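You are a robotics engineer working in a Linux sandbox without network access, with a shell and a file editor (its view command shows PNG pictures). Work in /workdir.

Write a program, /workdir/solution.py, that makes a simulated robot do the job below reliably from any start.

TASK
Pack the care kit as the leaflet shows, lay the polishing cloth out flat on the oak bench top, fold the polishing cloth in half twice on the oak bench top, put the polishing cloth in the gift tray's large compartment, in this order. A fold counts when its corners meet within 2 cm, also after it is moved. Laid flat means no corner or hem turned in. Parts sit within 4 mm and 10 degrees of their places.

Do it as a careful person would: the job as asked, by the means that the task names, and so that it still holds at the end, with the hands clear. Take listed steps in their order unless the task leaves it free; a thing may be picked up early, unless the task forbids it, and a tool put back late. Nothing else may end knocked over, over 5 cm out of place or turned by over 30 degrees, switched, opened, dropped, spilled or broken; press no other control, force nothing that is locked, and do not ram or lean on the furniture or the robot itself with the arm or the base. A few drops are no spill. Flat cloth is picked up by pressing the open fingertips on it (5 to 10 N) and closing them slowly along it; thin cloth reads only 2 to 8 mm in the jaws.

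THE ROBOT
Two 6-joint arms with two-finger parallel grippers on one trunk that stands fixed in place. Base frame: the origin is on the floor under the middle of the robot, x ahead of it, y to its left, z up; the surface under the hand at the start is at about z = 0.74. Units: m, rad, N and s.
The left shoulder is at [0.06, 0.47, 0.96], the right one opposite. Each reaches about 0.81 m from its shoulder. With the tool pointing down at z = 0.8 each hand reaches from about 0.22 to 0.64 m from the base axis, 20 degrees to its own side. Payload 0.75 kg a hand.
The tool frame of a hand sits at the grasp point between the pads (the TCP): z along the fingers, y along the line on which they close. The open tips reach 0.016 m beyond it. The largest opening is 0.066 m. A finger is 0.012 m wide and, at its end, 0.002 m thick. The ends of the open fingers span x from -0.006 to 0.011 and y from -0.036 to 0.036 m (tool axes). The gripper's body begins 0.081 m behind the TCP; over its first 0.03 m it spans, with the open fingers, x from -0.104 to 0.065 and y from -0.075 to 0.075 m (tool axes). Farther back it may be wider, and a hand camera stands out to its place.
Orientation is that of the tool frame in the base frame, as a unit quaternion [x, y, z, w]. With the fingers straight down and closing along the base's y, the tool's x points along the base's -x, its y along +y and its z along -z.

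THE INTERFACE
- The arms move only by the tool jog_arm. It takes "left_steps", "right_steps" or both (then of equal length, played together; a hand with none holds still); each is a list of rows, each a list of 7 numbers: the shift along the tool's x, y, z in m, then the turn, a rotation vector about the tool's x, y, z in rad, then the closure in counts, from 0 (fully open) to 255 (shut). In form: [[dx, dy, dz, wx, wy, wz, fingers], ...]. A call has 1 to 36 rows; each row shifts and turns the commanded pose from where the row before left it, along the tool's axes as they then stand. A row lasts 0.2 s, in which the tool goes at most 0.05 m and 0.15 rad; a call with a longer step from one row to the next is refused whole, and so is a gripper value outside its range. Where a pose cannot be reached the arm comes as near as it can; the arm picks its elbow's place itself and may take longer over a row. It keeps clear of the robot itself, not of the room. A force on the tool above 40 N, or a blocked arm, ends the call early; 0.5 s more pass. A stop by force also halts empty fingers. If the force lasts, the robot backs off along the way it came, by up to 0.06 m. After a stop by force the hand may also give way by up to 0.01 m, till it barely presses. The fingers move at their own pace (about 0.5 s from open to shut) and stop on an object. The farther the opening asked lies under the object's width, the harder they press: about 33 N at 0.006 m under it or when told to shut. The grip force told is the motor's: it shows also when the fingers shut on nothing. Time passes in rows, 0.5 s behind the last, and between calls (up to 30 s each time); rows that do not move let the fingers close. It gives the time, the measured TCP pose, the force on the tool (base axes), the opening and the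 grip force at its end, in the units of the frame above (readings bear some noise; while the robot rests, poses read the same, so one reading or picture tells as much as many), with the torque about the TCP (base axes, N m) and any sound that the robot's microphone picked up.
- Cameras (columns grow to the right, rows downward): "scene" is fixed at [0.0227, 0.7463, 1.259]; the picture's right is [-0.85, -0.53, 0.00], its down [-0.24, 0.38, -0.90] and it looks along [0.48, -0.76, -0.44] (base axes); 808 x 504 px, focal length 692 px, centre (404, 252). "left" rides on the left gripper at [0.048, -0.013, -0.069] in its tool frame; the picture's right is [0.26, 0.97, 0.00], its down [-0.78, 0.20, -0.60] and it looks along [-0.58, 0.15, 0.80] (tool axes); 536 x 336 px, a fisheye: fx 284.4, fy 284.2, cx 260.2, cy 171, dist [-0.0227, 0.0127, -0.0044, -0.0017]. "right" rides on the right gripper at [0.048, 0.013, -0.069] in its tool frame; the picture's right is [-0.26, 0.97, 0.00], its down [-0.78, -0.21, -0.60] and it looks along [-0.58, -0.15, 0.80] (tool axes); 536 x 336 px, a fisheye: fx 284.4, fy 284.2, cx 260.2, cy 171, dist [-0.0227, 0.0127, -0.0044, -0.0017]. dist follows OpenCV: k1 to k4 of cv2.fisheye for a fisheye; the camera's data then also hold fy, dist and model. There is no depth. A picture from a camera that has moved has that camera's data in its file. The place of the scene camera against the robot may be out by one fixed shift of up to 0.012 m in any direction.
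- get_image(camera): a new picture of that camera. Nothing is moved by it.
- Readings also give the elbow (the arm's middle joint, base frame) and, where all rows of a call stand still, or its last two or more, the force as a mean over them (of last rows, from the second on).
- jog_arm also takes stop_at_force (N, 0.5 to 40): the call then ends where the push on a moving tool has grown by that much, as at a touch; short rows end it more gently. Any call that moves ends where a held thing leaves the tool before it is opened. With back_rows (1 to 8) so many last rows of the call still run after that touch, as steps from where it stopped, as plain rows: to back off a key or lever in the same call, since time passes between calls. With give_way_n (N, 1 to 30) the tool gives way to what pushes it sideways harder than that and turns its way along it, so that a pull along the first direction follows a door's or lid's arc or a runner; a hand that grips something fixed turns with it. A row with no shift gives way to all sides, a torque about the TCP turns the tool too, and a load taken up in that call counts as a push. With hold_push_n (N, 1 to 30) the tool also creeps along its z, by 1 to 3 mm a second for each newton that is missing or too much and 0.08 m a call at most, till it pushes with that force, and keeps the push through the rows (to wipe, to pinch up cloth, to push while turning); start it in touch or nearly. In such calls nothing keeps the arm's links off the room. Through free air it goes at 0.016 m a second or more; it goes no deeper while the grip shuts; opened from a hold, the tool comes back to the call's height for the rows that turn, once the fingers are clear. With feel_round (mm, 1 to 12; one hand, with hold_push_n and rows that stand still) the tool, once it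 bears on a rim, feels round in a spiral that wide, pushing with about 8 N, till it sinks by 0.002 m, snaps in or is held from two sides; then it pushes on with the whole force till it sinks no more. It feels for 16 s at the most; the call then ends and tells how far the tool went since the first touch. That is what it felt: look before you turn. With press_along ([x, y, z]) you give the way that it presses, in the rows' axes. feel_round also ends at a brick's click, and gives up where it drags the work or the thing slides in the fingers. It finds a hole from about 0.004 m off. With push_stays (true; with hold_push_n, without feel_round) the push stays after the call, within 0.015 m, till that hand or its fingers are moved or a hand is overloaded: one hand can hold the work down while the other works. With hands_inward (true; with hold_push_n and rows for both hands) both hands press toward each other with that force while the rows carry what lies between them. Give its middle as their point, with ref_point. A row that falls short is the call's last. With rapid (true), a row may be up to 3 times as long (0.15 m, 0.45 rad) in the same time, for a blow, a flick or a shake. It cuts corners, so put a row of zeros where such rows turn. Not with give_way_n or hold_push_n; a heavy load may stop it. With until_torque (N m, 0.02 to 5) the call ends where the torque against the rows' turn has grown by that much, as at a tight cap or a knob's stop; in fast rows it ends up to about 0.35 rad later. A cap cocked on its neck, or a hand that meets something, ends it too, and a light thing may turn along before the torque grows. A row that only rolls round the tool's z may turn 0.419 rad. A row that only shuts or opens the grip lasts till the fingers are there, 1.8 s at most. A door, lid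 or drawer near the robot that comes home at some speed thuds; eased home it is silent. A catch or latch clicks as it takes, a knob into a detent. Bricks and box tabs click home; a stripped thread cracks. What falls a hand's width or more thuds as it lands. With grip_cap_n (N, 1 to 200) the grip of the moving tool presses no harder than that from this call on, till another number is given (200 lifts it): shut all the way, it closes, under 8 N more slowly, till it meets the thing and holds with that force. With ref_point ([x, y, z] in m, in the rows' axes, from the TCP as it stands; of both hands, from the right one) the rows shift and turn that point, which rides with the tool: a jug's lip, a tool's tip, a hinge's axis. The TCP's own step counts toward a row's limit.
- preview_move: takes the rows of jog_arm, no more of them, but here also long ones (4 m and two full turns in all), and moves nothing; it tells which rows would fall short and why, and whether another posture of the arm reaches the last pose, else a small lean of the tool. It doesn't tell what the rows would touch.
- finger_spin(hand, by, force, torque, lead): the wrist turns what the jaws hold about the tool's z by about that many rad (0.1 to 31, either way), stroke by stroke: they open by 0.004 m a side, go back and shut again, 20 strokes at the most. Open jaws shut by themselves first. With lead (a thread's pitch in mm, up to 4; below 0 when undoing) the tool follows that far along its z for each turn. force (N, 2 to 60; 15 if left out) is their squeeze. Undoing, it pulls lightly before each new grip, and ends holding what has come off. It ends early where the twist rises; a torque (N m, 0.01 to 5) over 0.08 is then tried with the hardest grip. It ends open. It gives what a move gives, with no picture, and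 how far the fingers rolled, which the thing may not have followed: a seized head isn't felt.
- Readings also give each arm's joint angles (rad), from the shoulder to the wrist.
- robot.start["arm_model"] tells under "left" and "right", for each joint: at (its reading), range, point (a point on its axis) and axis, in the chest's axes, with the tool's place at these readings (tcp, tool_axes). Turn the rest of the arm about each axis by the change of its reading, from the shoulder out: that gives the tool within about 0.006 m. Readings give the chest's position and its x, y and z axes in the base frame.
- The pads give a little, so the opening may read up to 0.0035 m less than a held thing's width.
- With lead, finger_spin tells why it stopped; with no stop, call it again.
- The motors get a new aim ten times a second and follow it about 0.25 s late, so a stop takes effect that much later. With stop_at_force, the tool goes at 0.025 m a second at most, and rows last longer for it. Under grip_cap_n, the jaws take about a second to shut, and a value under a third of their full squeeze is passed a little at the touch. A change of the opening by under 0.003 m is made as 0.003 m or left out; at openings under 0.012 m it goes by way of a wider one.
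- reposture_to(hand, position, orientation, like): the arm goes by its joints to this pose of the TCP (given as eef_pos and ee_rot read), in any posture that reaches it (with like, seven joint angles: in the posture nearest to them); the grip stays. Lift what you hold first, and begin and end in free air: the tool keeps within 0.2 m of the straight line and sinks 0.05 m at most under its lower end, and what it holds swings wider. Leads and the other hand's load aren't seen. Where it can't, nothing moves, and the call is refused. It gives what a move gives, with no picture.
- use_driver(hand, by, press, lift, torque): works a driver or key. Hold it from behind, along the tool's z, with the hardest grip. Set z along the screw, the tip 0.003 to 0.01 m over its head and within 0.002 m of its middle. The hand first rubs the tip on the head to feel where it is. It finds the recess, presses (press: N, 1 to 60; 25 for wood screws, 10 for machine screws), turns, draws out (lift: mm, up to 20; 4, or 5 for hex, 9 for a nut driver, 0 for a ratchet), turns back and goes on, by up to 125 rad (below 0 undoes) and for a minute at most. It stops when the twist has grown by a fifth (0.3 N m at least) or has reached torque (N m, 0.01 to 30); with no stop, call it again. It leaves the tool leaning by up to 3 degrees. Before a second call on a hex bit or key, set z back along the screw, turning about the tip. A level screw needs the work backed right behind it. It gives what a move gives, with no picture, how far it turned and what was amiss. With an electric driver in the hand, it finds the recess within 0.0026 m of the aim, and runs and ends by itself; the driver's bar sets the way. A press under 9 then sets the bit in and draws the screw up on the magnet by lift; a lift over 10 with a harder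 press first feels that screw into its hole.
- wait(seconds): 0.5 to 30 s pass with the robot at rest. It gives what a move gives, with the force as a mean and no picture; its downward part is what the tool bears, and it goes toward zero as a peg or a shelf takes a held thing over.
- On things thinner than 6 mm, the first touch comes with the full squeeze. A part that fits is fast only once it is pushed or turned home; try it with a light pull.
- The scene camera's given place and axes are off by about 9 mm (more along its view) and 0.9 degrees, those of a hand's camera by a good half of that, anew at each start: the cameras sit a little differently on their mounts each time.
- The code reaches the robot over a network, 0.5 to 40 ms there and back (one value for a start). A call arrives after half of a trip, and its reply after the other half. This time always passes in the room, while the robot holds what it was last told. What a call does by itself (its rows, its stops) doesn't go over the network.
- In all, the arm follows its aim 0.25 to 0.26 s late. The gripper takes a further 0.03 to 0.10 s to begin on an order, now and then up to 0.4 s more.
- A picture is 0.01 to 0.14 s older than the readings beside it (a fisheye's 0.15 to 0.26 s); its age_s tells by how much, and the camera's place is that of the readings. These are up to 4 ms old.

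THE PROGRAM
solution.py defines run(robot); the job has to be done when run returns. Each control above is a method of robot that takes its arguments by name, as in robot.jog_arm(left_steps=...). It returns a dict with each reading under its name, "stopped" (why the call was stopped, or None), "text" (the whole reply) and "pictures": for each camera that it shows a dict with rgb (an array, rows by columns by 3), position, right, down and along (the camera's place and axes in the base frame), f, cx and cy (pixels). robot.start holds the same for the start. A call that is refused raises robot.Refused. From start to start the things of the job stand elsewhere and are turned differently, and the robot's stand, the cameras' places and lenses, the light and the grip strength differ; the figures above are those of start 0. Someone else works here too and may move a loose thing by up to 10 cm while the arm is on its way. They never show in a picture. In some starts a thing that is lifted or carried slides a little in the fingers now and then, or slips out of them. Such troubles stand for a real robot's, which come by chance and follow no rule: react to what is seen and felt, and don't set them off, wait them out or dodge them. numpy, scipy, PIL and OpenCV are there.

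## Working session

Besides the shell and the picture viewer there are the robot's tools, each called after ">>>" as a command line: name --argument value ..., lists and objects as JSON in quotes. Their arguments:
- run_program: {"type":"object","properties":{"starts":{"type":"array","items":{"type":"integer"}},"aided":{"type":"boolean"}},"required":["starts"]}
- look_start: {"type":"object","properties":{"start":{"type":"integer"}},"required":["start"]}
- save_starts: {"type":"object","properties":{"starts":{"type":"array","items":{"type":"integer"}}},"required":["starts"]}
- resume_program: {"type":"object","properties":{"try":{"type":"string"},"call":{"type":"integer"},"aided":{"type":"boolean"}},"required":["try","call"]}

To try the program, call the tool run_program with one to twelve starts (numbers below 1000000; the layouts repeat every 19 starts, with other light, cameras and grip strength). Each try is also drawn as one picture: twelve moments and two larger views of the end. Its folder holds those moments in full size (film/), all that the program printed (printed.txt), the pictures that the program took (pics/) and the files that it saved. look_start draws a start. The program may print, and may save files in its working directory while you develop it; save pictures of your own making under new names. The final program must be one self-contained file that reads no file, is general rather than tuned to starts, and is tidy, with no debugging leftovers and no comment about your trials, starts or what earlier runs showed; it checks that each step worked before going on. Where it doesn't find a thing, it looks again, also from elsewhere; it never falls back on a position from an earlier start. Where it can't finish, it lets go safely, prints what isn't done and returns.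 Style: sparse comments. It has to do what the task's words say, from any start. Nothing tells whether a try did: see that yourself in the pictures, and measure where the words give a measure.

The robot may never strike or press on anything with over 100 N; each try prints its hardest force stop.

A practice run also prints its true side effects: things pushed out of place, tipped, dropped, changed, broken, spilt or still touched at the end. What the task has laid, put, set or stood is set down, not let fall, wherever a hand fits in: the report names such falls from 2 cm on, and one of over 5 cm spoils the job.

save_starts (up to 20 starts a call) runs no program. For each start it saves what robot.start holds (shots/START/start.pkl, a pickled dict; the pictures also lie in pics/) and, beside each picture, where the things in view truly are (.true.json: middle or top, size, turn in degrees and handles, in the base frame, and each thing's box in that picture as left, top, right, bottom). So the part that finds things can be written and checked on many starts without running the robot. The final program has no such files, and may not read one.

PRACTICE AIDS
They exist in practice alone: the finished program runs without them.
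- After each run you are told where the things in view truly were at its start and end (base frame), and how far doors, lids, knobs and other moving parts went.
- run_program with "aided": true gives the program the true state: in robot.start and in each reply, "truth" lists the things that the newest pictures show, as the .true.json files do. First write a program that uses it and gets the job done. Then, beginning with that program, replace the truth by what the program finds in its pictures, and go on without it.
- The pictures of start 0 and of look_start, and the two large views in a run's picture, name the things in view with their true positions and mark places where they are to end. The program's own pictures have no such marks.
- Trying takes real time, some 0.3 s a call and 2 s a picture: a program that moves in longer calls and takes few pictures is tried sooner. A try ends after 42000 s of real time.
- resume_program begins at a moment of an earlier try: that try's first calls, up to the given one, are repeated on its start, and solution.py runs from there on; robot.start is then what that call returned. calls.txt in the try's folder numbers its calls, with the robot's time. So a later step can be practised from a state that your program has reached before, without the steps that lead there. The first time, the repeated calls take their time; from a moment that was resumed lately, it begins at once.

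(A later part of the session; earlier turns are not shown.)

```bash
cd /workdir; wc -l src/*.py; cat src/m_folds.py
```

```text
   157 src/a_geom.py
   198 src/b_view.py
   168 src/c_arm.py
   164 src/d_rig.py
   202 src/e_tray.py
    90 src/f_survey.py
    94 src/g_bench.py
   179 src/h_parts.py
   351 src/i_packer.py
   192 src/k_outline.py
   470 src/l_folder.py
   230 src/m_folds.py
    55 src/n_job.py
  2550 total


class Uneven(Trouble):
    """A fold has to be made anew."""


class Folder(Spreader):
    """Folds the flat cloth twice and lays it in the tray."""
    TWIST, SPAN = 0.2, 0.04

    def shift(self, outline, to, tail, slack=0.012):
        """Slides the folded cloth to a place and squares it there, its loose side toward `tail`."""
        for _ in range(4):
            by = round(wrap(bearing(tail) - bearing(self.tail) + outline.yaw()) / (math.pi / 2)) * math.pi / 2 - outline.yaw()
            if norm(to - outline.centre) < slack and abs(by) < 6.5 * slack:
                return outline
            self.turn(outline, to, by)
            outline = self.see(0.25)
        raise Trouble("the cloth does not slide to its place")

    def midline(self, outline):
        """For each hand the end of the line that halves the cloth, and the way outward there."""
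        ahead, out = self.axes(outline)
        return {arm: ((outline.corner(ahead, way) + outline.corner(-ahead, way)) / 2 + 0.001 * ahead, way)
                for arm, way in ((self.helper, -out), (self.main, out))}

    def pinch_at(self, outline, place, way):
        """The place and yaw of a pinch on the midline. Jaws set a little askew keep both halves in line."""
        return outline.hem(place, way) - 0.02 * way, outline.yaw() + self.side * (math.pi / 2 + self.TWIST)

    def foldable(self, outline):
        place, yaw = self.pinch_at(outline, *self.midline(outline)[self.helper])
        return abs(outline.yaw()) < 0.12 and next(self.stances(self.helper, [place], [yaw], self.SPAN), None) is not None

    def take_midline(self, outline):
        """Pinches both ends of the line that halves the cloth, a hand at each."""
        rig, helper, main, ends = self.rig, self.helper, self.main, self.midline(outline)
        facing = self.side_by_side({arm: self.pinch_at(outline, *ends[arm]) for arm in ends}, self.SPAN)
        for arm in ends:
            self.recheck(arm, outline)

        def pose(arm, height):
            return tip_pose(self.pinch_at(outline, *ends[arm])[0], height, facing[arm])
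        rig.move({arm: [pose(arm, 0.05), pose(arm, 0.016)] for arm in ends}, 0.08, opening=self.SPAN, trust=1)
        rig.move({helper: [pose(helper, 0.006)], main: [pose(main, 0.003)]}, 0.04, trust=0)
        self.press(main, [(main.aim(), self.SPAN)] * 4, 5)
        for arm in ends:
            self.gather(arm)
        self.lift(helper, main, rise=0.02, still=2)
        if not (self.holds(helper) and self.holds(main)):
            self.let_go(helper, main, opening=0.025)
            raise Trouble("the cloth cannot be pinched")

    def first_fold(self, outline):
        """Lets the cloth hang doubled from its middle line, and draws it onto the bench with the fold toward the tray."""
        self.take_midline(outline)
        holds = {arm: (at(arm.tips(), 0), arm.aim()[1]) for arm in self.rig.arms}
        middle, end = at(self.helper.tips() + self.main.tips(), 0) / 2, self.spot(0.155, 0.045)
        start = end + 0.18 * self.out

        def pose(arm, place, height, share, lean=0.0):
            (tips, R), turn = holds[arm], rz(-share * (self.side * math.pi / 2 + outline.yaw()))
            R = rot(np.cross(self.out, UP) * lean) @ turn @ blend(R, downward(bearing(-R[:, 0])), share)
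            return self.over(arm, place + turn @ (tips - middle), height, R)
        up = [(middle, 0.15, 0)] + [(middle + t * (start - middle), 0.16, t) for t in (0.25, 0.5, 0.75, 1)]
        down = [(start + t * (end - start), height, 1, lean) for t, height, lean in
                ((0, 0.134, 0), (0.2, 0.122, 0), (0.38, 0.106, 0.03), (0.6, 0.072, 0.1), (0.78, 0.04, 0.2), (0.91, 0.022, 0.3), (1, 0.014, 0.3))]
        for marks, still in (([(middle, 0.09, 0)], 2), (up, 5), (down, 0)):
            self.rig.move({arm: [pose(arm, *mark) for mark in marks] for arm in holds}, 0.1, still=still)
        self.let_go(*holds, opening=0.025)
        self.last_seen, self.tail = end + 0.07 * self.out, self.out

    def take_fold(self, arm, outline, place, inward):
        """Slips one finger, held as flat as there is room for, under a folded edge and shuts the jaws while they go on inward."""
        def pose(depth, height, opening=0.028):
            return finger_pose(edge + depth * inward, self.floor(edge) + height, R, opening)
        edge = outline.hem(place(), -inward)
        for lean in (0.78, 0.74, 0.66, 0.55):
            R = downward(wrap(2 * bearing(inward) + math.pi) / 2, lean, bearing(inward))
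            if arm.solve(*pose(-0.02, 0), 0.002) is not None and self.rig.hand_gap(pose(-0.014, 0.002), 0.028, ("bench",)) > 0:
                break
        for bite in (0.008, 0.013, 0.018):
            self.hover(arm, outline.hem(place(), -inward), R, 0.04)
            self.recheck(arm, outline)
            edge = outline.hem(place(), -inward)
            if self.rig.hand_gap(pose(-0.014, 0.006), 0.028, ("bench",)) < 0:
                raise Trouble("the hand has no room at the cloth")
            self.rig.move({arm: [pose(-0.014, 0.04), pose(-0.014, 0.014)]}, 0.08, opening=0.028, trust=1)
            self.rig.move({arm: [pose(-0.014, 0.001)]}, 0.04, trust=0)
            steps = [(-0.014, 0.028), *np.linspace((-0.014, 0.028), (bite, 0.028), 5),
                     *np.linspace((bite, 0.028), (bite + 0.012, 0), 8)] + [(bite + 0.012, 0)] * 2
            self.press(arm, [(pose(depth, 0.001, width), width) for depth, width in steps], 3)
            if self.holds(arm):
                return
            self.let_go(arm, opening=0.02)
        raise Trouble("the cloth cannot be taken by its fold")

    def take_corners(self, outline, entry, low):
        """Runs a finger under the strip's raised end and along it to the free corners, and shuts the jaws on both."""
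        rig, arm, (ahead, out) = self.rig, self.main, self.axes(outline)
        R = rot(np.cross(UP, out) * 0.45) @ downward(bearing(-out), 0.72, bearing(ahead))
        rig.go(arm, arm.solve(*finger_pose(outline.corner(-ahead, out), 0.05, R, 0.05)), 0.05, alone=False, still=1)
        outline.refresh(rig.look(arm))
        start, clamp = entry - 0.015 * ahead, outline.corner(-ahead, out) - 0.027 * out + 0.017 * ahead
        with contextlib.suppress(Stopped):
            rig.move({arm: [finger_pose(start, height, R, 0.05) for height in (0.025, 0.014)]}, 0.08, trust=1)
            rig.move({arm: [finger_pose(p, low, R, 0.05) for p in (start, entry + 0.018 * ahead, clamp)]}, 0.04, still=1)
            rig.play({arm: self.rows(arm, [(finger_pose(clamp, low, R, w), w) for w in np.r_[np.linspace(0.05, 0, 10), 0, 0]])})
        if not (self.holds(arm) and self.holds(self.helper)):
            rig.move({arm: [(arm.aim()[0] + 0.01 * UP, R)]}, 0.02, opening=max(arm.opening, 0.012))
            rig.move({arm: [(arm.aim()[0] - 0.03 * R[:, 2], R)]}, 0.05)

    def take_end(self, outline, slack):
        """Takes the strip's near end, with one hand at the fold and one at the free corners."""
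        def fold_end():
            if not outline.even(slack):
                raise Uneven("the first fold is uneven")
            return outline.corner(-ahead, -out) + 0.014 * ahead
        rig, helper, (ahead, out) = self.rig, self.helper, self.axes(outline)
        rig.park(self.main)
        self.take_fold(helper, outline, fold_end, out)
        hold, first, R = at(helper.tips(), 0), helper.aim()[1], downward(bearing(ahead), 0.9, bearing(out))
        rig.move({helper: [self.over(helper, hold + 0.005 * out, 0.044, R)]}, 0.08, still=1, trust=1)
        for height, aside, low in ((0.055, 0.042, 0.007), (0.065, 0.032, 0.003)):
            if self.holds(helper) and not self.holds(self.main):
                for _ in range(3):
                    if helper.tips()[2] < BENCH_Z + height - 0.007:
                        rig.move({helper: [self.over(helper, hold + 0.16 * height * out, height, R)]}, 0.08, still=1, trust=0.8)
                self.take_corners(outline, outline.hem(hold + aside * out, -ahead), low)
        if not (self.holds(helper) and self.holds(self.main)):
            rig.move({helper: [self.over(helper, hold, 0.012, first)]}, 0.08)
            self.let_go(helper, opening=0.02)
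            raise Trouble("the strip's end cannot be taken")

    def second_fold(self, outline, slack):
        """Turns the strip's near end over onto its far one, which the lift draws into the reach of both hands."""
        outline = self.shift(outline, self.spot(0.475 - self.origin[0], 0.153), self.out)
        rig, helper, main, before, (ahead, out) = self.rig, self.helper, self.main, copy.copy(outline), self.axes(outline)
        corner, hem = before.corner(ahead, out), unit(before.corner(ahead, -out) - before.corner(ahead, out))
        self.take_end(outline, slack)
        goals = {helper: corner + (0.029 + min(0.093, norm(main.tips() - helper.tips()))) * hem, main: corner + 0.029 * hem}

        def facing(arm, share):
            def curve(*values):
                return np.interp(share, (0.1, 0.3, 0.5, 1), values)
            if arm is main:
                R = downward(bearing(-out), curve(0.7, 0.3, 0, -0.7), bearing(ahead))
                return rot(np.cross(UP, out) * curve(0.2, 0.15, 0.3, 0.3)) @ R
            R = downward(0, curve(0.9, 0.75, 0.55, 0.55), bearing(self.out))
            return rz(-0.3 * self.side * share) @ R @ rz(self.side * min(1.9, 2.5 * share))

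        def raised(arm, far, height, share):
            top = goals[arm] + (max(self.front + 0.062, 0.29) - goals[arm][0]) * ahead
            return self.over(arm, arm.tips() + far * (top - arm.tips()), height, facing(arm, share))

        def swung(arm, turn, miss=0):
            radius = 0.12 - 0.015 * math.sin(turn)
            place = moved(goals[arm] + (radius * math.cos(turn) - 0.1415) * ahead) + miss
            return self.over(arm, place, max(0.017, 0.013 + radius * math.sin(turn)), facing(arm, 1 - turn / math.pi))
        rig.move({arm: [raised(arm, *mark) for mark in ((0.2, 0.053, 0.1), (0.7, 0.12, 0.3), (1, 0.175, 0.5))] for arm in goals}, 0.1, still=2)
        for turns in ((1.5, 1.0), (0.65, 0.35)):
            moved = before.slide([rig.look(arm) for arm in goals], ahead, 0.07, 0.23)
            rig.move({arm: [swung(arm, turn) for turn in turns] for arm in goals}, 0.1, still=2)
        miss = cloth_tip(rig.look(main), moved(corner), unit(moved(corner) - moved(corner - ahead - out))) - moved(corner)
        rig.move({arm: [swung(arm, 0.2, miss + 0.007 * out), swung(arm, 0.0, miss)] for arm in goals}, 0.06, still=1)
        rig.play({arm: self.rows(arm, [((p + (arm is main) * R[:, 1] * np.sign(R[2, 1]) * w / 2, R), w) for w in (0.009, 0.018)])
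                  for arm in goals for p, R in [arm.aim()]}, trust=0)
        rig.move({arm: [(p + far * (1 if arm is main else 0.3) * ahead + rise * UP, R)
                        for far, rise in ((0.015, 0.004), (0.032, 0.012), (0.036, 0.06))]
                  for arm in goals for p, R in [arm.aim()]}, 0.05)
        self.last_seen, self.tail = moved(before.centre + 0.07 * ahead), unit(ahead + out)

    def stow(self, outline):
        """Turns the packet's last fold toward the tray, and draws it by that fold into the large compartment."""
        find_tray(self.rig, self.tray, self.main)
        if not self.floor(outline.centre - 0.04 * self.out):
            outline = self.shift(outline, self.spot(0.125, 0.235), self.out - self.AHEAD, 0.04)
        arm, (ahead, out) = self.helper if self.floor(outline.centre - 0.04 * self.out) else self.main, self.axes(outline)
        self.take_fold(arm, outline, lambda: outline.centre - 0.07 * out - 0.005 * ahead, out)
        middle, inward = at(self.tray.world([-0.04, 0, 0]), 0), -rz(self.tray.yaw) @ self.out
        start, first, last = at(arm.tips(), 0), arm.aim()[1], downward(self.tray.yaw + 0.1 * self.side)
        self.last_seen = middle = middle + (start - outline.centre) @ ahead * heading(self.tray.yaw)
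        marks = [(start + 0.02 * inward, 0.04, 0.2)] + [
            (middle + far * inward, height, share) for far, height, share in ((-0.14, 0.065, 0.6), (-0.06, 0.065, 1), (0.018, 0.05, 1))
            if far > (start - middle) @ inward + 0.02] + [(middle + 0.045 * inward, 0.016, 1)]
        self.rig.move({arm: [self.over(arm, place, height, blend(first, last, t)) for place, height, t in marks]}, 0.1, trust=1)
        self.let_go(arm, opening=0.03, rise=0.09)

    def pat(self, outline):
        """Pats down the loose corners of the packet."""
        arm, floor, edges = self.main, self.floor(outline.centre), [way * np.sign(way @ self.tail) for way in self.axes(outline)]
        corner, way = outline.corner(*edges), unit(sum(edges))
        R = self.stance(arm, [corner - 0.016 * way], sorted([bearing(way), bearing(-way)], key=abs), 0.006, 0.4, 3 * floor)
        self.hover(arm, corner - 0.026 * way, R, 0.006)
        self.rig.move({arm: [tip_pose(corner - 0.026 * way, floor + 0.035, R)]}, 0.08, trust=1, still=1)
        self.rig.move({arm: [tip_pose(corner - inset * way, floor + height, R) for inset, height in ((0.018, 0.017), (0.016, 0.003))]},
                      0.04, trust=0, still=10)
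        self.lift(arm)

    def finish(self):
        """Looks at the cloth after each step and does what its shape calls for; an uneven fold is opened out again."""
        attempts, touches, even, self.last_seen = 0, [], True, self.see_basket().place
        for _ in range(16):
            try:
                outline, slack = attempts and self.see(0.25), 0.002 * (attempts - 1)
                if outline and outline.folded(2, slack + 0.012) and self.floor(outline.centre):
                    if self.tray.compartment_gap(outline.hem(outline.centre, self.out)) < -0.005 and len(touches) < 2:
                        touches.append(self.stow)
                    elif self.pat not in touches:
                        touches.append(self.pat)
                    elif self.tray.compartment_gap(outline.points) > -0.02:
                        return
                    else:
                        break
                    touches[-1](outline)
                elif outline and outline.folded(2, slack):
                    with contextlib.suppress(Trouble):
                        self.pat(outline)
                    self.stow(outline)
                elif outline and outline.folded(1, slack) and even:
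                    self.second_fold(outline, slack)
                else:
                    attempts, touches, even = attempts + 1, [], True
                    self.first_fold(self.spread(self.foldable, shake_out=attempts > 1 and outline.share < 0.4))
            except Trouble as trouble:
                even = not isinstance(trouble, Uneven)
                self.recover()
                if self.rig.clock > self.deadline:
                    raise
        raise Trouble("the cloth does not lie evenly folded in the compartment")
```

```bash
cd /workdir; cat src/n_job.py; cat dev/x_f.py; cat dev/mk.py
```

```text
class Job:
    """The steps of the task."""

    def __init__(self, rig):
        self.rig, self.folder = rig, None
        self.tray, views = survey(rig)
        self.bench = Bench(views, self.tray)
        rig.room.update(self.bench.solids)
        self.basket = self.find_basket(views)
        rig.room["basket"] = self.basket.solids()
        self.side = 1 if self.basket.place[1] > self.tray.place[1] else -1
        self.packer = Packer(rig, self.tray, self.bench, rig.right if self.side > 0 else rig.left)
        self.packer.review(views)

    def find_basket(self, views):
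        for ahead in (0.38, 0.32, 0.35):
            cloth = Outline(views[-12:], BENCH_Z + 0.02)
            basket = Basket.find(views, cloth.centre) if cloth.share >= 0.04 else None
            if basket:
                return basket
            views = sweep(self.rig, ahead)
        raise Trouble("the basket with the cloth was not found")

    def fold(self):
        self.folder = Folder(self.rig, self.tray, self.bench, self.basket, self.side)
        self.folder.finish()

    def tidy(self):
        self.folder.move_basket(self.basket)

    def clear_hands(self):
            self.packer.free_hand()
            if self.folder:
                self.folder.recover()
        for arm in self.rig.arms:
            with contextlib.suppress(Trouble):
                self.rig.park(arm)


def run(robot):
    try:
        job = Job(Rig(robot))
    except Exception as error:
        print("Nothing is done:", error)
        return
    for name, step in (("packing the care kit", job.packer.pack), ("folding the cloth and putting it in the tray", job.fold),
                       ("putting the basket back", job.tidy), ("the last check of the care kit", job.packer.pack)):
        try:
            step()
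        except Exception as error:
            print(f"Not done: {name} ({error})")
        job.clear_hands()

LIMIT=1e9
def pst():
    n=G.ctx.get('name'); t=truth(n)
    return '' if not t else 'T%s t%d'%(mm(np.array(t['centre'])+G.off-[0,0,.74]),t['tilt'])
Part.brief=lambda p:'%s t%.1f'%(mm(p.centre-[0,0,.74]),math.degrees(angle(p.R[:,2],UP)))
_adv=Packer.advance
def adv(s,n): G.ctx['name']=n; return _adv(s,n)
Packer.advance=adv
_w=Packer.watch
def watch(s):
    h0=s.held; t0=s.tray.place.copy(); r=_w(s); p=s.held.carried_by(s.arm.pose()); foot=p.centre-p.R[:,2]*p.shape.half[2]*np.sign(p.R[2,2]); se=s.nearest_seat(p)
    log('  miss',((foot-s.tray.pocket(p.name))*1000).round(1),'rot',np.degrees(rotvec(p.R@se.R.T)).round(1),'dheld',((s.held.centre-h0.centre)*1000).round(1),'%.1f'%math.degrees(angle(s.held.R[:,2],h0.R[:,2])),'dtray',((s.tray.place-t0)*1000).round(1)); return r
Packer.watch=watch
_pl=Packer.plan
def plan(s,p):
    g,k=_pl(s,p); log('  plan kind',k,'lean %.0f'%math.degrees(angle(g[0][1][:,2],-UP)),'slant %.0f'%math.degrees(angle(g[2].R[:,2],-UP)),'held',mm(g[2].centre)); return g,k
Packer.plan=plan
_cf=Packer.confirm
def confirm(s,names,views):
    r=_cf(s,names,views); log('  kit' if set(names)<=s.done else 'KIT',*['%s %s %.2f'%(n[:3],mm(s.parts[n].centre-s.nearest_seat(s.parts[n]).centre),s.parts[n].support(views,s.screens(n))[0]) for n in names]); return r
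Packer.confirm=confirm
trace(Packer,'advance locate take enters insert set_down release pack',saving=('advance',),state=pst)
_init=Job.__init__
def init(s,rig):
    _init(s,rig); G.ctx=dict(f=s,job=s,quiet=('board','basket','walls'))
    if truth('gift tray'): G.off=at(s.tray.place[:2]-truth('gift tray')['centre'][:2],0)
Job.__init__=init
_fin=Folder.finish
def fin(s): G.ctx['f']=s; return _fin(s)
Folder.finish=fin
LIMIT=560
@guarded
def run(robot):
    Job(Rig(begin(robot))).fold(); log('END')
"""mk.py file : solution.py = head of x_cloth.py + file"""
import sys
open('/workdir/solution.py','w').write(open('/workdir/dev/x_cloth.py').read().split('#MAIN')[0]+open(sys.argv[1]).read())
```

```bash
cd /workdir; cat src/l_folder.py
```

```text
class Hands:
    """The ways in which the hands take hold of cloth."""

    def __init__(self, rig):
        self.rig = rig

    def stances(self, arm, places, yaws, opening, give=0.0, floor=0.0, twist=0.0):
        """Orientations, the best first, with which both fingertips can stand on the bench at the places."""
        options = [(0.5 * k + 1.5 * abs(turn) + abs(lean), yaw + turn, lean) for k, yaw in enumerate(yaws)
                   for turn in np.arange(-give, give + 0.01, 0.2) for lean in np.arange(-0.6, 0.91, 0.1)]
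        for _, yaw, lean in sorted(options):
            R = downward(yaw, lean)
            poses = [tip_pose(place, floor + height, R @ rz(-k * twist)) for k, place in enumerate(places)
                     for height in (0.0, 0.03, 0.065)]
            joints = [arm.solve(*pose, 0.008) for pose in poses]
            if all(q is not None and q[4] > 0.12 for q in joints) and all(
                    self.rig.hand_gap(pose, opening, touch=("bench",)) > 0.007 for pose in poses):
                yield R

    def stance(self, *args, **options):
        for found in self.stances(*args, **options):
            return found
        raise Trouble("the hand has no room at the cloth")

    def side_by_side(self, holds, opening):
        """Brings both hands over their places, as upright as leaves room between them."""
        def options(arm):
            place, yaw = holds[arm]
            return [(R[2, 2], R, [arm.solve(*tip_pose(place, h, R)) for h in (0, 0.065)])
                    for R in self.stances(arm, [place], [yaw], opening)]
        first, second = holds
        for a, b in sorted(itertools.product(options(first), options(second)), key=lambda pair: pair[0][0] + pair[1][0]):
            if all(self.rig.apart(first, p, q) > 0.016 for p, q in itertools.product(a[2], b[2])):
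                facing = {first: a[1], second: b[1]}
                self.rig.park(second)
                for arm, R in facing.items():
                    self.hover(arm, holds[arm][0], R, 0.05, alone=False)
                return facing
        raise Trouble("the hands have no room side by side")

    def hover(self, arm, place, R, opening=OPEN, floor=0.0, alone=True):
        self.rig.go(arm, arm.solve(*tip_pose(place, floor + 0.065, R)), opening, alone=alone, still=1)

    def touch(self, arm, place, R, opening, floor=0.0):
        self.rig.move({arm: [tip_pose(place, floor + h, R) for h in (0.05, 0.016)]}, 0.08, opening=opening, trust=1)
        self.rig.move({arm: [tip_pose(place, floor + 0.003, R)]}, 0.04, trust=0)

    def recheck(self, arm, outline):
        if not outline.refresh(self.rig.look(arm)):
            raise Trouble("the cloth has moved")

    @staticmethod
    def rows(arm, steps):
        rows = [arm.row(q, opening) for pose, opening in steps for q in [arm.solve(*pose)] if q is not None]
        if not rows:
            raise Trouble("a pose is out of reach")
        return rows

    def press(self, arm, steps, force):
        """Runs steps of pose and opening while the fingertips bear on the bench."""
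        self.rig.push(arm, self.rows(arm, steps), force)

    def gather(self, arm, drift=0 * UP, force=5):
        """Shuts the fingers along the bench, the one toward `drift` staying put."""
        (p, R), opening = arm.aim(), arm.opening
        widths = [opening] * 2 + list(np.linspace(opening, 0, 2 + round(opening / 0.0055))) + [0, 0]
        self.press(arm, [((p + drift * (opening - width) / 2, R), width) for width in widths], force)
        arm.opening = 0.0

    def pinch(self, arm, drift=0 * UP, force=5):
        """Gathers cloth between the fingers and tries the hold with a short lift."""
        self.gather(arm, drift, force)
        with contextlib.suppress(Stopped):
            self.lift(arm, rise=0.018, still=2)
            return self.holds(arm)
        return False

    @staticmethod
    def holds(arm):
        return arm.opening == 0 and 0.0009 < arm.width < 0.025

    def let_go(self, *arms, opening=0.04, rise=0.07):
        self.rig.grip(arms, opening, 3)
        self.lift(*arms, rise=rise)

    def lift(self, *arms, rise=0.07, **options):
        poses = {arm: (arm.aim()[0] + rise * UP, arm.aim()[1]) for arm in arms}
        self.rig.move({arm: [(p, arm.leaning(p, R, 0.004))] for arm, (p, R) in poses.items()}, 0.12, **options)

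    @staticmethod
    def over(arm, place, height, R):
        return tip_pose(place, height, arm.leaning(at(place, BENCH_Z + TIP + height), R))

    def smooth(self, arm, outline, corner):
        """Brushes out over a corner that stands up or is turned in, and presses it down."""
        way = unit(corner - outline.centre)
        start, end = corner - np.clip(0.035 + 2 * outline.misses(corner), 0.06, 0.11) * way, corner - 0.014 * way
        R = self.stance(arm, [start, end], [bearing(way) + k * math.pi / 2 for k in (0, 2, 1, 3)], 0.012, 0.4)
        self.hover(arm, start, R, 0.012)
        self.rig.move({arm: [tip_pose(start, 0.018, R)]}, 0.08, trust=1)
        self.rig.move({arm: [tip_pose(start + t * (end - start), h, R) for t, h in ((0.1, 0.007), (1, 0.005))]}, 0.05, trust=0)
        self.press(arm, [(tip_pose(end, 0.002, R), 0.012)] * 4, 2)
        self.lift(arm)

    def drag(self, arm, start, end, twist=0.0):
        """Slides the cloth with the fingertips pressed on it."""
        yaw = bearing(start - arm.chain.shoulder) - twist / 2
        R = self.stance(arm, [start, end], [yaw, yaw + math.pi / 2, yaw - math.pi / 2], 0.012, 0.4, twist=twist)
        self.hover(arm, start, R, 0.012)
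        self.touch(arm, start, R, 0.012)
        shares = np.r_[0, np.linspace(0, 1, int(norm(end - start) / 0.012) + 3), 1]
        self.press(arm, [(tip_pose(start + t * (end - start), 0.003, R @ rz(-t * twist)), 0.012) for t in shares], 2)
        self.lift(arm)


class Spreader(Hands):
    """Takes the cloth from its basket and lays it out flat beside the tray."""
    AHEAD, PATIENCE = heading(0), 1200

    def __init__(self, rig, tray, bench, basket, side):
        super().__init__(rig)
        self.tray, self.basket, self.side, self.out = tray, basket, side, heading(side * math.pi / 2)
        self.main = rig.left if side > 0 else rig.right
        self.helper, self.wall, self.front = rig.other(self.main), side * bench.sides[side], bench.front
        self.origin = (max(bench.front, 0.24) + 0.008) * self.AHEAD + (tray.footprint() @ self.out[:2]).max() * self.out
        self.home = self.last_seen = self.spot(0.141, 0.168)
        self.tail, self.deadline = -self.AHEAD, rig.clock + self.PATIENCE

    def spot(self, ahead, aside):
        """A place, measured from where the tray's side meets the bench's front edge."""
        return self.origin + ahead * self.AHEAD + aside * self.out

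    def axes(self, outline):
        ahead = heading(outline.yaw())
        return ahead, np.cross(UP, ahead) * self.side

    def views(self, place, distance=0.4, ways=((0.0, 0.1),)):
        """Pictures of a place, slanted in those of the given ways that the arm can manage."""
        arm, ray, views = self.main, unit([-0.42, 0.05 * self.side, 0.9]), []
        for toward, slant in ways:
            with contextlib.suppress(Trouble):
                q = viewpoint(self.rig, arm, at(place, BENCH_Z), distance, toward, slant, 0.4 * (toward - self.side), ray)
                self.rig.go(arm, q, OPEN, still=1)
                views.append(self.rig.look(arm))
        return views or sweep(self.rig, 0.32)

    def floor(self, place):
        """The height of what the cloth lies on at a place."""
        return (Tray.FLOOR - BENCH_Z) * (self.tray.compartment_gap(place) > 0)

    def see(self, distance=0.4):
        self.rig.park(self.helper)
        ways, z = ((1.3, 0.45), (0, -0.1), (-1.3, 0.45)), BENCH_Z + 0.002 + self.floor(self.last_seen)
        views = self.views(self.last_seen, distance, ways)
        outline = Outline(views, z)
        if outline.share < 0.04:
            outline = Outline(sweep(self.rig, 0.32), z)
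            if outline.share >= 0.04:
                views = self.views(outline.centre, distance, ways)
                outline = Outline(views, z)
        for _ in range(3):
            if len(outline.hidden) > 10:
                views += self.views(outline.hidden[len(outline.hidden) // 2], distance)
                outline = Outline(views, z)
        if outline.share < 0.04:
            raise Trouble("the cloth is nowhere to be seen")
        self.last_seen = outline.centre
        return outline

    def see_basket(self):
        near, facing = self.basket.place, self.basket.yaw
        basket = Basket.find(self.views(near, 0.4, ((1.0, 0.45), (-0.5, 0.2))), near, facing)
        if basket is None:
            views = sweep(self.rig, 0.38)
            for ahead, aside in itertools.product((0.2, 0.42), (0.2, 0.42)):
                basket = basket or Basket.find(views, self.spot(ahead, aside), facing)
        if basket is None:
            raise Trouble("the basket is nowhere to be seen")
        self.basket, self.rig.room["basket"] = basket, basket.solids()
        return basket

    def move_basket(self, goal):
        """Slides the basket by its near wall; turns it where there is room."""
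        def hold(place, yaw):
            return self.over(arm, place - Basket.RIM.mean() * heading(yaw), 0.035, downward(yaw - self.side * math.pi / 2))
        arm = self.main
        for _ in range(5):
            basket = self.see_basket()
            if norm(basket.place - goal.place) < 0.015 and abs(basket.yaw - goal.yaw) < 0.12:
                return
            p, R = hold(basket.place, basket.yaw)
            self.rig.go(arm, arm.solve(p - 0.06 * R[:, 2], R), 0.03)
            self.rig.move({arm: [(p, R)]}, 0.08)
            self.rig.grip([arm], 0.0, 4)
            if self.holds(arm):
                path = []
                for t in np.linspace(0, 1, 7)[1:]:
                    step = Basket(basket.place + t * (goal.place - basket.place), basket.yaw + t * (goal.yaw - basket.yaw))
                    excess = (step.footprint() @ self.out[:2]).max() + 0.012 - self.wall
                    path.append(hold(step.place - (t < 1) * max(0.0, excess) * self.out, step.yaw))
                with contextlib.suppress(Stopped):
                    self.rig.move({arm: path}, 0.08)
                yaw = bearing(-arm.pose()[1][:, 0]) + self.side * math.pi / 2
                self.basket = Basket(at(arm.tips(), 0) + Basket.RIM.mean() * heading(yaw), yaw)
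                self.rig.room["basket"] = self.basket.solids()
            self.rig.grip([arm], 0.024, 3)
            self.lift(arm, rise=0.06)
        raise Trouble("the basket cannot be moved")

    def draw_out(self):
        """Pinches the cloth at the basket's wall and draws it over that wall, so that two corners trail behind."""
        arm, leave = self.main, -self.out
        self.move_basket(Basket(self.spot(0.19, 0.49), 0.0))
        middle, R = self.basket.place - 0.02 * self.AHEAD, downward(bearing(leave), 0.4)
        # The hand backs off as it comes down, or it would stub the corner that hangs below it.
        path = ((0.06, 0, 0.13, 0.4), (0.135, 0, 0.14, 0.4), (0.24, 0, 0.11, 0.5), (0.405, -0.01, 0.1, 0.65), (0.405, -0.005, 0.08, 0.65),
                (0.385, 0.015, 0.06, 0.65), (0.36, 0.035, 0.035, 0.6))
        for depth in (0.06, 0.05, 0.04):
            self.hover(arm, middle + depth * leave, R, 0.04, 0.03)
            self.touch(arm, middle + depth * leave, R, 0.04, 0.007)
            if self.pinch(arm):
                self.last_seen, self.tail = middle + 0.3 * leave, -2 * leave
                self.rig.move({arm: [self.over(arm, middle + far * leave + ahead * self.AHEAD, height, downward(bearing(leave), lean))
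                                     for far, ahead, height, lean in path]}, 0.1)
                self.let_go(arm, rise=0.09)
                return self.see_basket()
            self.let_go(arm)
        raise Trouble("the cloth cannot be pinched in the basket")

    def turn(self, outline, to, by):
        """Slides and turns the cloth under the open fingertips."""
        arm, yaw = self.main, bearing(outline.centre - self.main.chain.shoulder) - by / 2
        self.hover(arm, outline.centre, downward(yaw))
        self.touch(arm, outline.centre, downward(yaw), OPEN)
        count = int(max(abs(by) / 0.09, norm(to - outline.centre) / 0.012)) + 3
        self.press(arm, [(tip_pose(outline.centre + t * (to - outline.centre), 0.003, downward(yaw + t * by)), OPEN)
                         for t in np.r_[0, np.linspace(0, 1, count), 1]], 3)
        self.lift(arm)
        self.last_seen, self.tail = to, rz(0.8 * by) @ self.tail

    def take_middle(self, place):
        """Pinches the cloth with both fingers on it, at a place or as near to it as there is room."""
        arm, yaw, floor = self.main, -self.side * math.pi / 2, self.floor(place)
        for step, way in itertools.product((0.0, 0.015, 0.03), np.arange(4) * math.pi / 2):
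            for R in self.stances(arm, [place + step * heading(way)], [yaw, 0.0], 0.04, 0.8, floor):
                self.hover(arm, place + step * heading(way), R, 0.04, 0.03)
                self.touch(arm, place + step * heading(way), R, 0.04, floor + 0.002)
                if self.pinch(arm):
                    return
                raise Trouble("the cloth cannot be pinched")
        raise Trouble("the hand has no room at the cloth")

    def make_way(self, poses):
        """Moves the helping hand, with its hold on the cloth, as little as leaves the other one room for some poses."""
        arm, rig, joints = self.helper, self.rig, [self.main.solve(*pose) for pose in poses]

        def clear(q):
            return min(rig.apart(arm, q, other) for other in joints) > 0.02 and norm(arm.pose(q)[0] - poses[0][0]) > 0.11
        if clear(arm.goal):
            return
        options = itertools.product(np.arange(0, 0.15, 0.02), (0.03, 0.05, 0.07, 0.1), (0.4, 0.7, 1.0))
        for aside, height, lean in sorted(options, key=lambda o: math.hypot(o[0], o[1]) + 0.02 * o[2]):
            R = rot(np.cross(self.out, UP) * lean) @ arm.upright()
            path = [(arm.aim()[0] + 0.025 * UP, arm.aim()[1]), self.over(arm, arm.tips() - aside * self.out, height, R)]
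            track = arm.track([(p, arm.leaning(p, R, 0.004)) for p, R in path], pieces=6)
            if track and clear(track[-1]) and all(q[4] > 0.1 and rig.arm_gap(arm, q) > 0.015 for q in track[5:]):
                return rig.follow({arm: track}, 0.1)
        raise Trouble("the hands have no room side by side")

    def take_hem(self, arm, outline, place, inward, yaw, least=0.022, alone=True):
        """Pinches a hem with one finger on the cloth and one beside it; `place()` finds the spot in the outline."""
        def middle():
            return outline.hem(place(), -inward) + (bite - 0.007) / 2 * inward
        for bite in least + np.array([0, 0.002, 0.003, 0.005, 0.009, 0.014]):
            opening, aim = bite + 0.007, middle()
            R = rot(np.cross(inward, UP) * 0.03) @ self.stance(arm, [aim], [yaw], opening, 0.2)
            if not alone:
                self.make_way([tip_pose(aim, height, R) for height in (0.0, 0.03, 0.065)])
            self.hover(arm, aim, R, 0.05, alone=alone)
            if not outline.refresh(self.rig.look(arm)) and alone:
                raise Trouble("the cloth has moved")
            if norm(middle() - aim) < 0.025:
                self.touch(arm, middle(), R, opening)
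                if self.pinch(arm, inward):
                    return
                self.let_go(arm, opening=0.02, rise=0.03)
        raise Trouble("the cloth's hem cannot be pinched")

    def trail(self):
        """Lets the cloth hang from one hand and draws it out along the bench, away from the robot."""
        arm, start, end = self.main, self.spot(0.04, 0.12), self.spot(0.34, 0.22)
        here, R = arm.tips(), downward(bearing(end - start) - self.side * math.pi / 2)
        self.rig.move({arm: [self.over(arm, here, 0.2, arm.aim()[1]), self.over(arm, here, 0.42, arm.upright())]}, 0.18)
        self.rig.follow({arm: [arm.solve(*self.over(arm, start, 0.4, R))]}, 0.15, still=3)
        self.rig.move({arm: [self.over(arm, start + (end - start) * share, height, R)
                             for share, height in ((0, 0.28), (0.75, 0.06), (1, 0.035), (1, 0.012))]}, 0.15)
        self.let_go(arm)
        self.last_seen, self.tail = end + 0.14 * unit(start - end), unit(start - end)

    def lay(self, width):
        """Lets the cloth hang between both hands and draws it onto the bench toward the robot."""
        a, b = (at(arm.tips(), 0) for arm in (self.helper, self.main))
        reach = max(x for x in np.arange(0, 0.33, 0.005) if norm(self.spot(x, 0.07) - at(self.helper.chain.shoulder, 0)) < 0.745)
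        far, near = self.spot(reach, 0.07 + width / 2), self.spot(max(0.24 - self.origin[0], reach - 0.3), 0.09 + width / 2)
        turn, up, down = wrap(bearing(self.out) - bearing(b - a)), {}, {}
        for arm, sign in ((self.helper, -1), (self.main, 1)):
            def pose(place, height, share=1.0, lean=0.0):
                spin = np.clip(turn, arm.goal[5] - 2.4, arm.goal[5] + 2.4)
                R = rot(np.cross(UP, sign * unit(b - a)) * 0.2) @ arm.upright()
                return self.over(arm, place, height, ry(lean) @ rz(share * spin) @ blend(arm.aim()[1], R, min(1.0, 2 * share)))
            up[arm] = []
            for t in np.linspace(0, 1, 6):
                half = sign * (t * width + (1 - t) * max(norm(b - a), 0.16)) / 2 * heading(bearing(b - a) + t * turn)
                middle = a + unit(b - a) * max(norm(b - a), 0.16) / 2
                up[arm].append(pose((1 - t) * middle + t * (far - 0.1 * self.AHEAD) + half, min(0.32, 0.1 + 0.7 * t), t))
            up[arm].append(pose(far + half, 0.3))
            down[arm] = [pose(far + (near - far) * share + half, height, 1, 0.2 * lean) for share, height, lean in
                         ((0, 0.255, 0), (0.36, 0.15, 0), (0.72, 0.05, 0.7), (1, 0.03, 1), (1, 0.01, 1))]
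        self.rig.move(up, 0.15, still=3)
        self.rig.move(down, 0.15)
        # The fingers leave toward the robot, which wipes out the hem that was rolled up between them.
        self.rig.grip(down, 0.014, 2)
        self.rig.move({arm: [(p - 0.022 * self.AHEAD + rise * UP, R) for rise in (0, 0.07)] for arm in down for p, R in [arm.aim()]}, 0.06)
        self.last_seen, self.tail = near + 0.12 * self.AHEAD, -self.AHEAD
        outline = self.see()
        self.tow(outline, outline.centre + (self.spot(0.36, 0) - outline.extreme(self.AHEAD)) @ self.AHEAD * self.AHEAD, -outline.yaw())

    def tow(self, outline, to, by=0.0):
        """Slides the cloth's middle to a place, pulling where the cloth swings round by about the angle wanted."""
        way, length = unit(to - outline.centre), norm(to - outline.centre)
        arms = outline.inside(0.035) - outline.centre
        arms = arms[arms @ way > 0.45 * (arms @ way).max()]
        radii, before = np.linalg.norm(arms, axis=1), np.arctan2(np.cross(way, arms)[:, 2], arms @ way)
        turns = 2 * np.arctan(np.tan(before / 2) * np.exp(-length * radii / (radii ** 2 + 0.013 * outline.share))) - before
        best = np.argmin(np.abs(turns - by) - 1.5 * arms @ way)
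        self.drag(self.main, outline.centre + arms[best], to + rz(turns[best]) @ arms[best], turns[best])
        self.last_seen, self.tail = to, rz(turns[best]) @ self.tail

    def clear_place(self, outline, to, by=0.0):
        """The nearest place for the cloth's middle that keeps it on the bench and off the tray when turned."""
        points = to + np.vstack([(outline.points - outline.centre) @ rz(t * by).T for t in (0.5, 0.75, 1)]) - self.origin
        return to + max(0.0, 0.002 - (points @ self.AHEAD).min()) * self.AHEAD + max(0.0, 0.02 - (points @ self.out).min()) * self.out

    def unroll(self, outline):
        """Draws the cloth away from where it falls short, which rolls out what is tucked under it."""
        ahead, aside = outline.shortfall()[1] @ np.column_stack([self.AHEAD, self.out])
        legs = [self.spot(0.185 - 0.04 * np.sign(ahead), 0.41), self.home + 0.008 * self.AHEAD]
        if aside > 0:
            legs = [self.spot(0.185 + 0.03 * np.sign(ahead), 0.41), self.spot(0.195 - 0.03 * np.sign(ahead), 0.19)]
        self.tow(outline, legs[0], -outline.yaw())
        outline = self.see()
        self.tow(outline, self.clear_place(outline, legs[1], -outline.yaw()), -outline.yaw())

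    def pluck(self, outline, way, inset):
        """Lifts the far hem beside a corner whose tip is tucked under, so that the tip springs out."""
        arm, ahead = self.main, self.axes(outline)[0]
        corner = outline.corner(ahead, way)
        self.take_hem(arm, outline, lambda: corner - inset * way, -ahead, bearing(ahead) + self.side * math.pi / 2)
        for pose in [self.over(arm, arm.tips(), height, arm.aim()[1]) for height in (0.06, 0.012)]:
            self.rig.move({arm: [pose]}, 0.1, still=2)
        self.let_go(arm, opening=0.025)
        self.smooth(arm, outline, corner)

    def grips(self, outline):
        """The two corners, the helping hand's first, that most likely end one hem; None if there are no such."""
        def chance(pair):
            return pair[0].chance(self.tail) * pair[1].chance(self.tail) * (1 + outline.is_hem(*pair))
        pair = max((p for p in itertools.combinations(outline.corners, 2)
                    if 0.06 < norm(p[0].place - p[1].place) < 0.295 and chance(p) > 0.3), key=chance, default=None)
        return pair[::-1] if pair and np.cross(pair[0].spoke, pair[1].spoke)[2] * self.side > 0 else pair

    def bring(self, outline, corner, by):
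        """Turns the cloth by about an angle, and slides a corner of it toward where the helping hand reaches."""
        def goal(turn):
            return self.clear_place(outline, near - rz(turn) @ corner.spoke, turn)
        near, there = self.spot(0.05, 0.06), self.spot(0.19, 0.4 if (outline.centre - self.origin) @ self.out < 0.3 else 0.19)
        if outline.share > 0.62 and abs(by) > 0.35:
            self.tow(outline, self.clear_place(outline, there, np.clip(by, -0.7, 0.7)), by)
        else:
            turn = min(by + np.linspace(-0.35, 0.35, 15), key=lambda t: norm(goal(t) + rz(t) @ corner.spoke - near) + 0.03 * abs(t - by))
            self.turn(outline, goal(turn), 1.1 * turn)

    def open_out(self, outline):
        """Hangs the cloth from the best hold that its outline offers, and lays it down again."""
        for k in range(8):
            pair = self.grips(outline)
            if pair is None:
                break
            first, second = pair
            self.tail = 2 * unit(first.spoke + second.spoke)
            ahead, aside = (first.place - self.origin) @ np.column_stack([self.AHEAD, self.out])
            by = wrap(bearing(self.out + 0.25 * self.AHEAD) - bearing(second.place - first.place))
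            if 0.005 < ahead < 0.11 + 0.01 * k and 0.015 < aside < 0.085 + 0.01 * k and abs(by) < 0.45:
                return self.lay(self.take_pair(outline, first, second))
            self.bring(outline, first, by)
            outline = self.see()
        place, inward = outline.straight_edge(sorted(outline.corners, key=lambda c: -c.chance(self.tail))[:2])
        self.take_hem(self.main, outline, lambda: place, inward, wrap(2 * bearing(inward) + math.pi) / 2, least=0.031)
        return self.trail()

    def take_pair(self, outline, first, second):
        """Takes a hem at both its corners; gives how far apart the hands may go."""
        width = np.clip(norm(second.place - first.place) + 0.015, 0.23, 0.268) if outline.is_hem(first, second) else 0.268
        for arm, corner, other in ((self.helper, first, second), (self.main, second, first)):
            toward, inset = unit(other.place - corner.place), 0.022 if corner.angle > 1.25 else 0.028
            along = unit(max(corner.legs, key=lambda leg: leg @ toward) + 0.4 * toward)
            inward = np.cross(along, UP) * np.sign(np.cross(along, UP) @ sum(corner.legs))
            place = functools.partial(outline.beside, corner, inset * along)
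            self.take_hem(arm, outline, place, inward, bearing(along), alone=arm is self.helper)
            width -= inset
        return width

    def spread(self, in_reach, shake_out):
        """Works the cloth until it lies flat, squarely in front of both hands."""
        parked, unrolled, smoothed, failures = Basket(self.spot(0.47, 0.45), 0.0), 0.0, 0, 2 * shake_out
        insets = [0.044, 0.055, 0.049]
        while self.rig.clock < self.deadline:
            outline = self.see()
            ahead, out = self.axes(outline)
            try:
                tucked = [way for way in (-out, out) if outline.share > 0.88 and outline.blunt(ahead, way)]
                if outline.covers(self.basket.place) or outline.overlap(self.basket) > 0.5:
                    self.draw_out()
                elif failures % 3 == 2 or max(outline.overlap(self.basket), outline.overlap(self.tray)) > 0.02:
                    self.take_middle((outline.extreme(heading(failures)) + outline.centre) / 2)
                    self.trail()
                elif norm(self.basket.place - parked.place) > 0.05:
                    self.move_basket(parked)
                elif (outline.extreme(-self.AHEAD) - self.origin) @ self.AHEAD < -0.009:
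                    self.tow(outline, self.clear_place(outline, self.home) + 0.015 * self.AHEAD)
                elif tucked and insets:
                    self.pluck(outline, tucked[0], insets.pop())
                elif outline.share > 0.88 and outline.curled() and smoothed < 2 - outline.flat():
                    smoothed += 1
                    for corner in outline.curled():
                        self.smooth(self.main, outline, corner)
                elif outline.flat():
                    if norm(self.home - outline.centre) < 0.02 and in_reach(outline):
                        return outline
                    if abs(outline.yaw()) > 0.1 + 2.5 * norm(self.home - outline.centre):
                        self.unroll(outline)
                    else:
                        self.tow(outline, self.home + 0.006 * unit(self.home - outline.centre), -outline.yaw() - 0.03 * self.side)
                elif outline.share > max(0.65, unrolled + 0.02):
                    unrolled, smoothed = outline.share, min(smoothed, 1)
                    self.unroll(outline)
                else:
                    unrolled, smoothed = 0.0, 0
                    self.open_out(outline)
                failures = 0
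            except Trouble:
                failures += 1
                self.recover()
        raise Trouble("the cloth does not lie flat")

    def recover(self):
        """Sets down whatever of the cloth the hands hold and raises them."""
        for arm in (self.helper, self.main):
            with contextlib.suppress(Trouble):
                holders = [a for a in self.rig.arms if self.holds(a)]
                if holders == [arm] and arm.tips()[2] > BENCH_Z + 0.025:
                    self.rig.park(self.rig.other(arm))
                    self.trail() if arm is self.main else self.rig.move(
                        {arm: [self.over(arm, self.spot(0.13, 0.09), height, arm.upright())
                               for height in (max(0.06, arm.tips()[2] - BENCH_Z - 0.05), 0.012)]}, 0.12)
            with contextlib.suppress(Trouble):
                if arm.opening == 0 or arm.tips()[2] < BENCH_Z + 0.05:
                    self.let_go(arm, opening=0.03)
```

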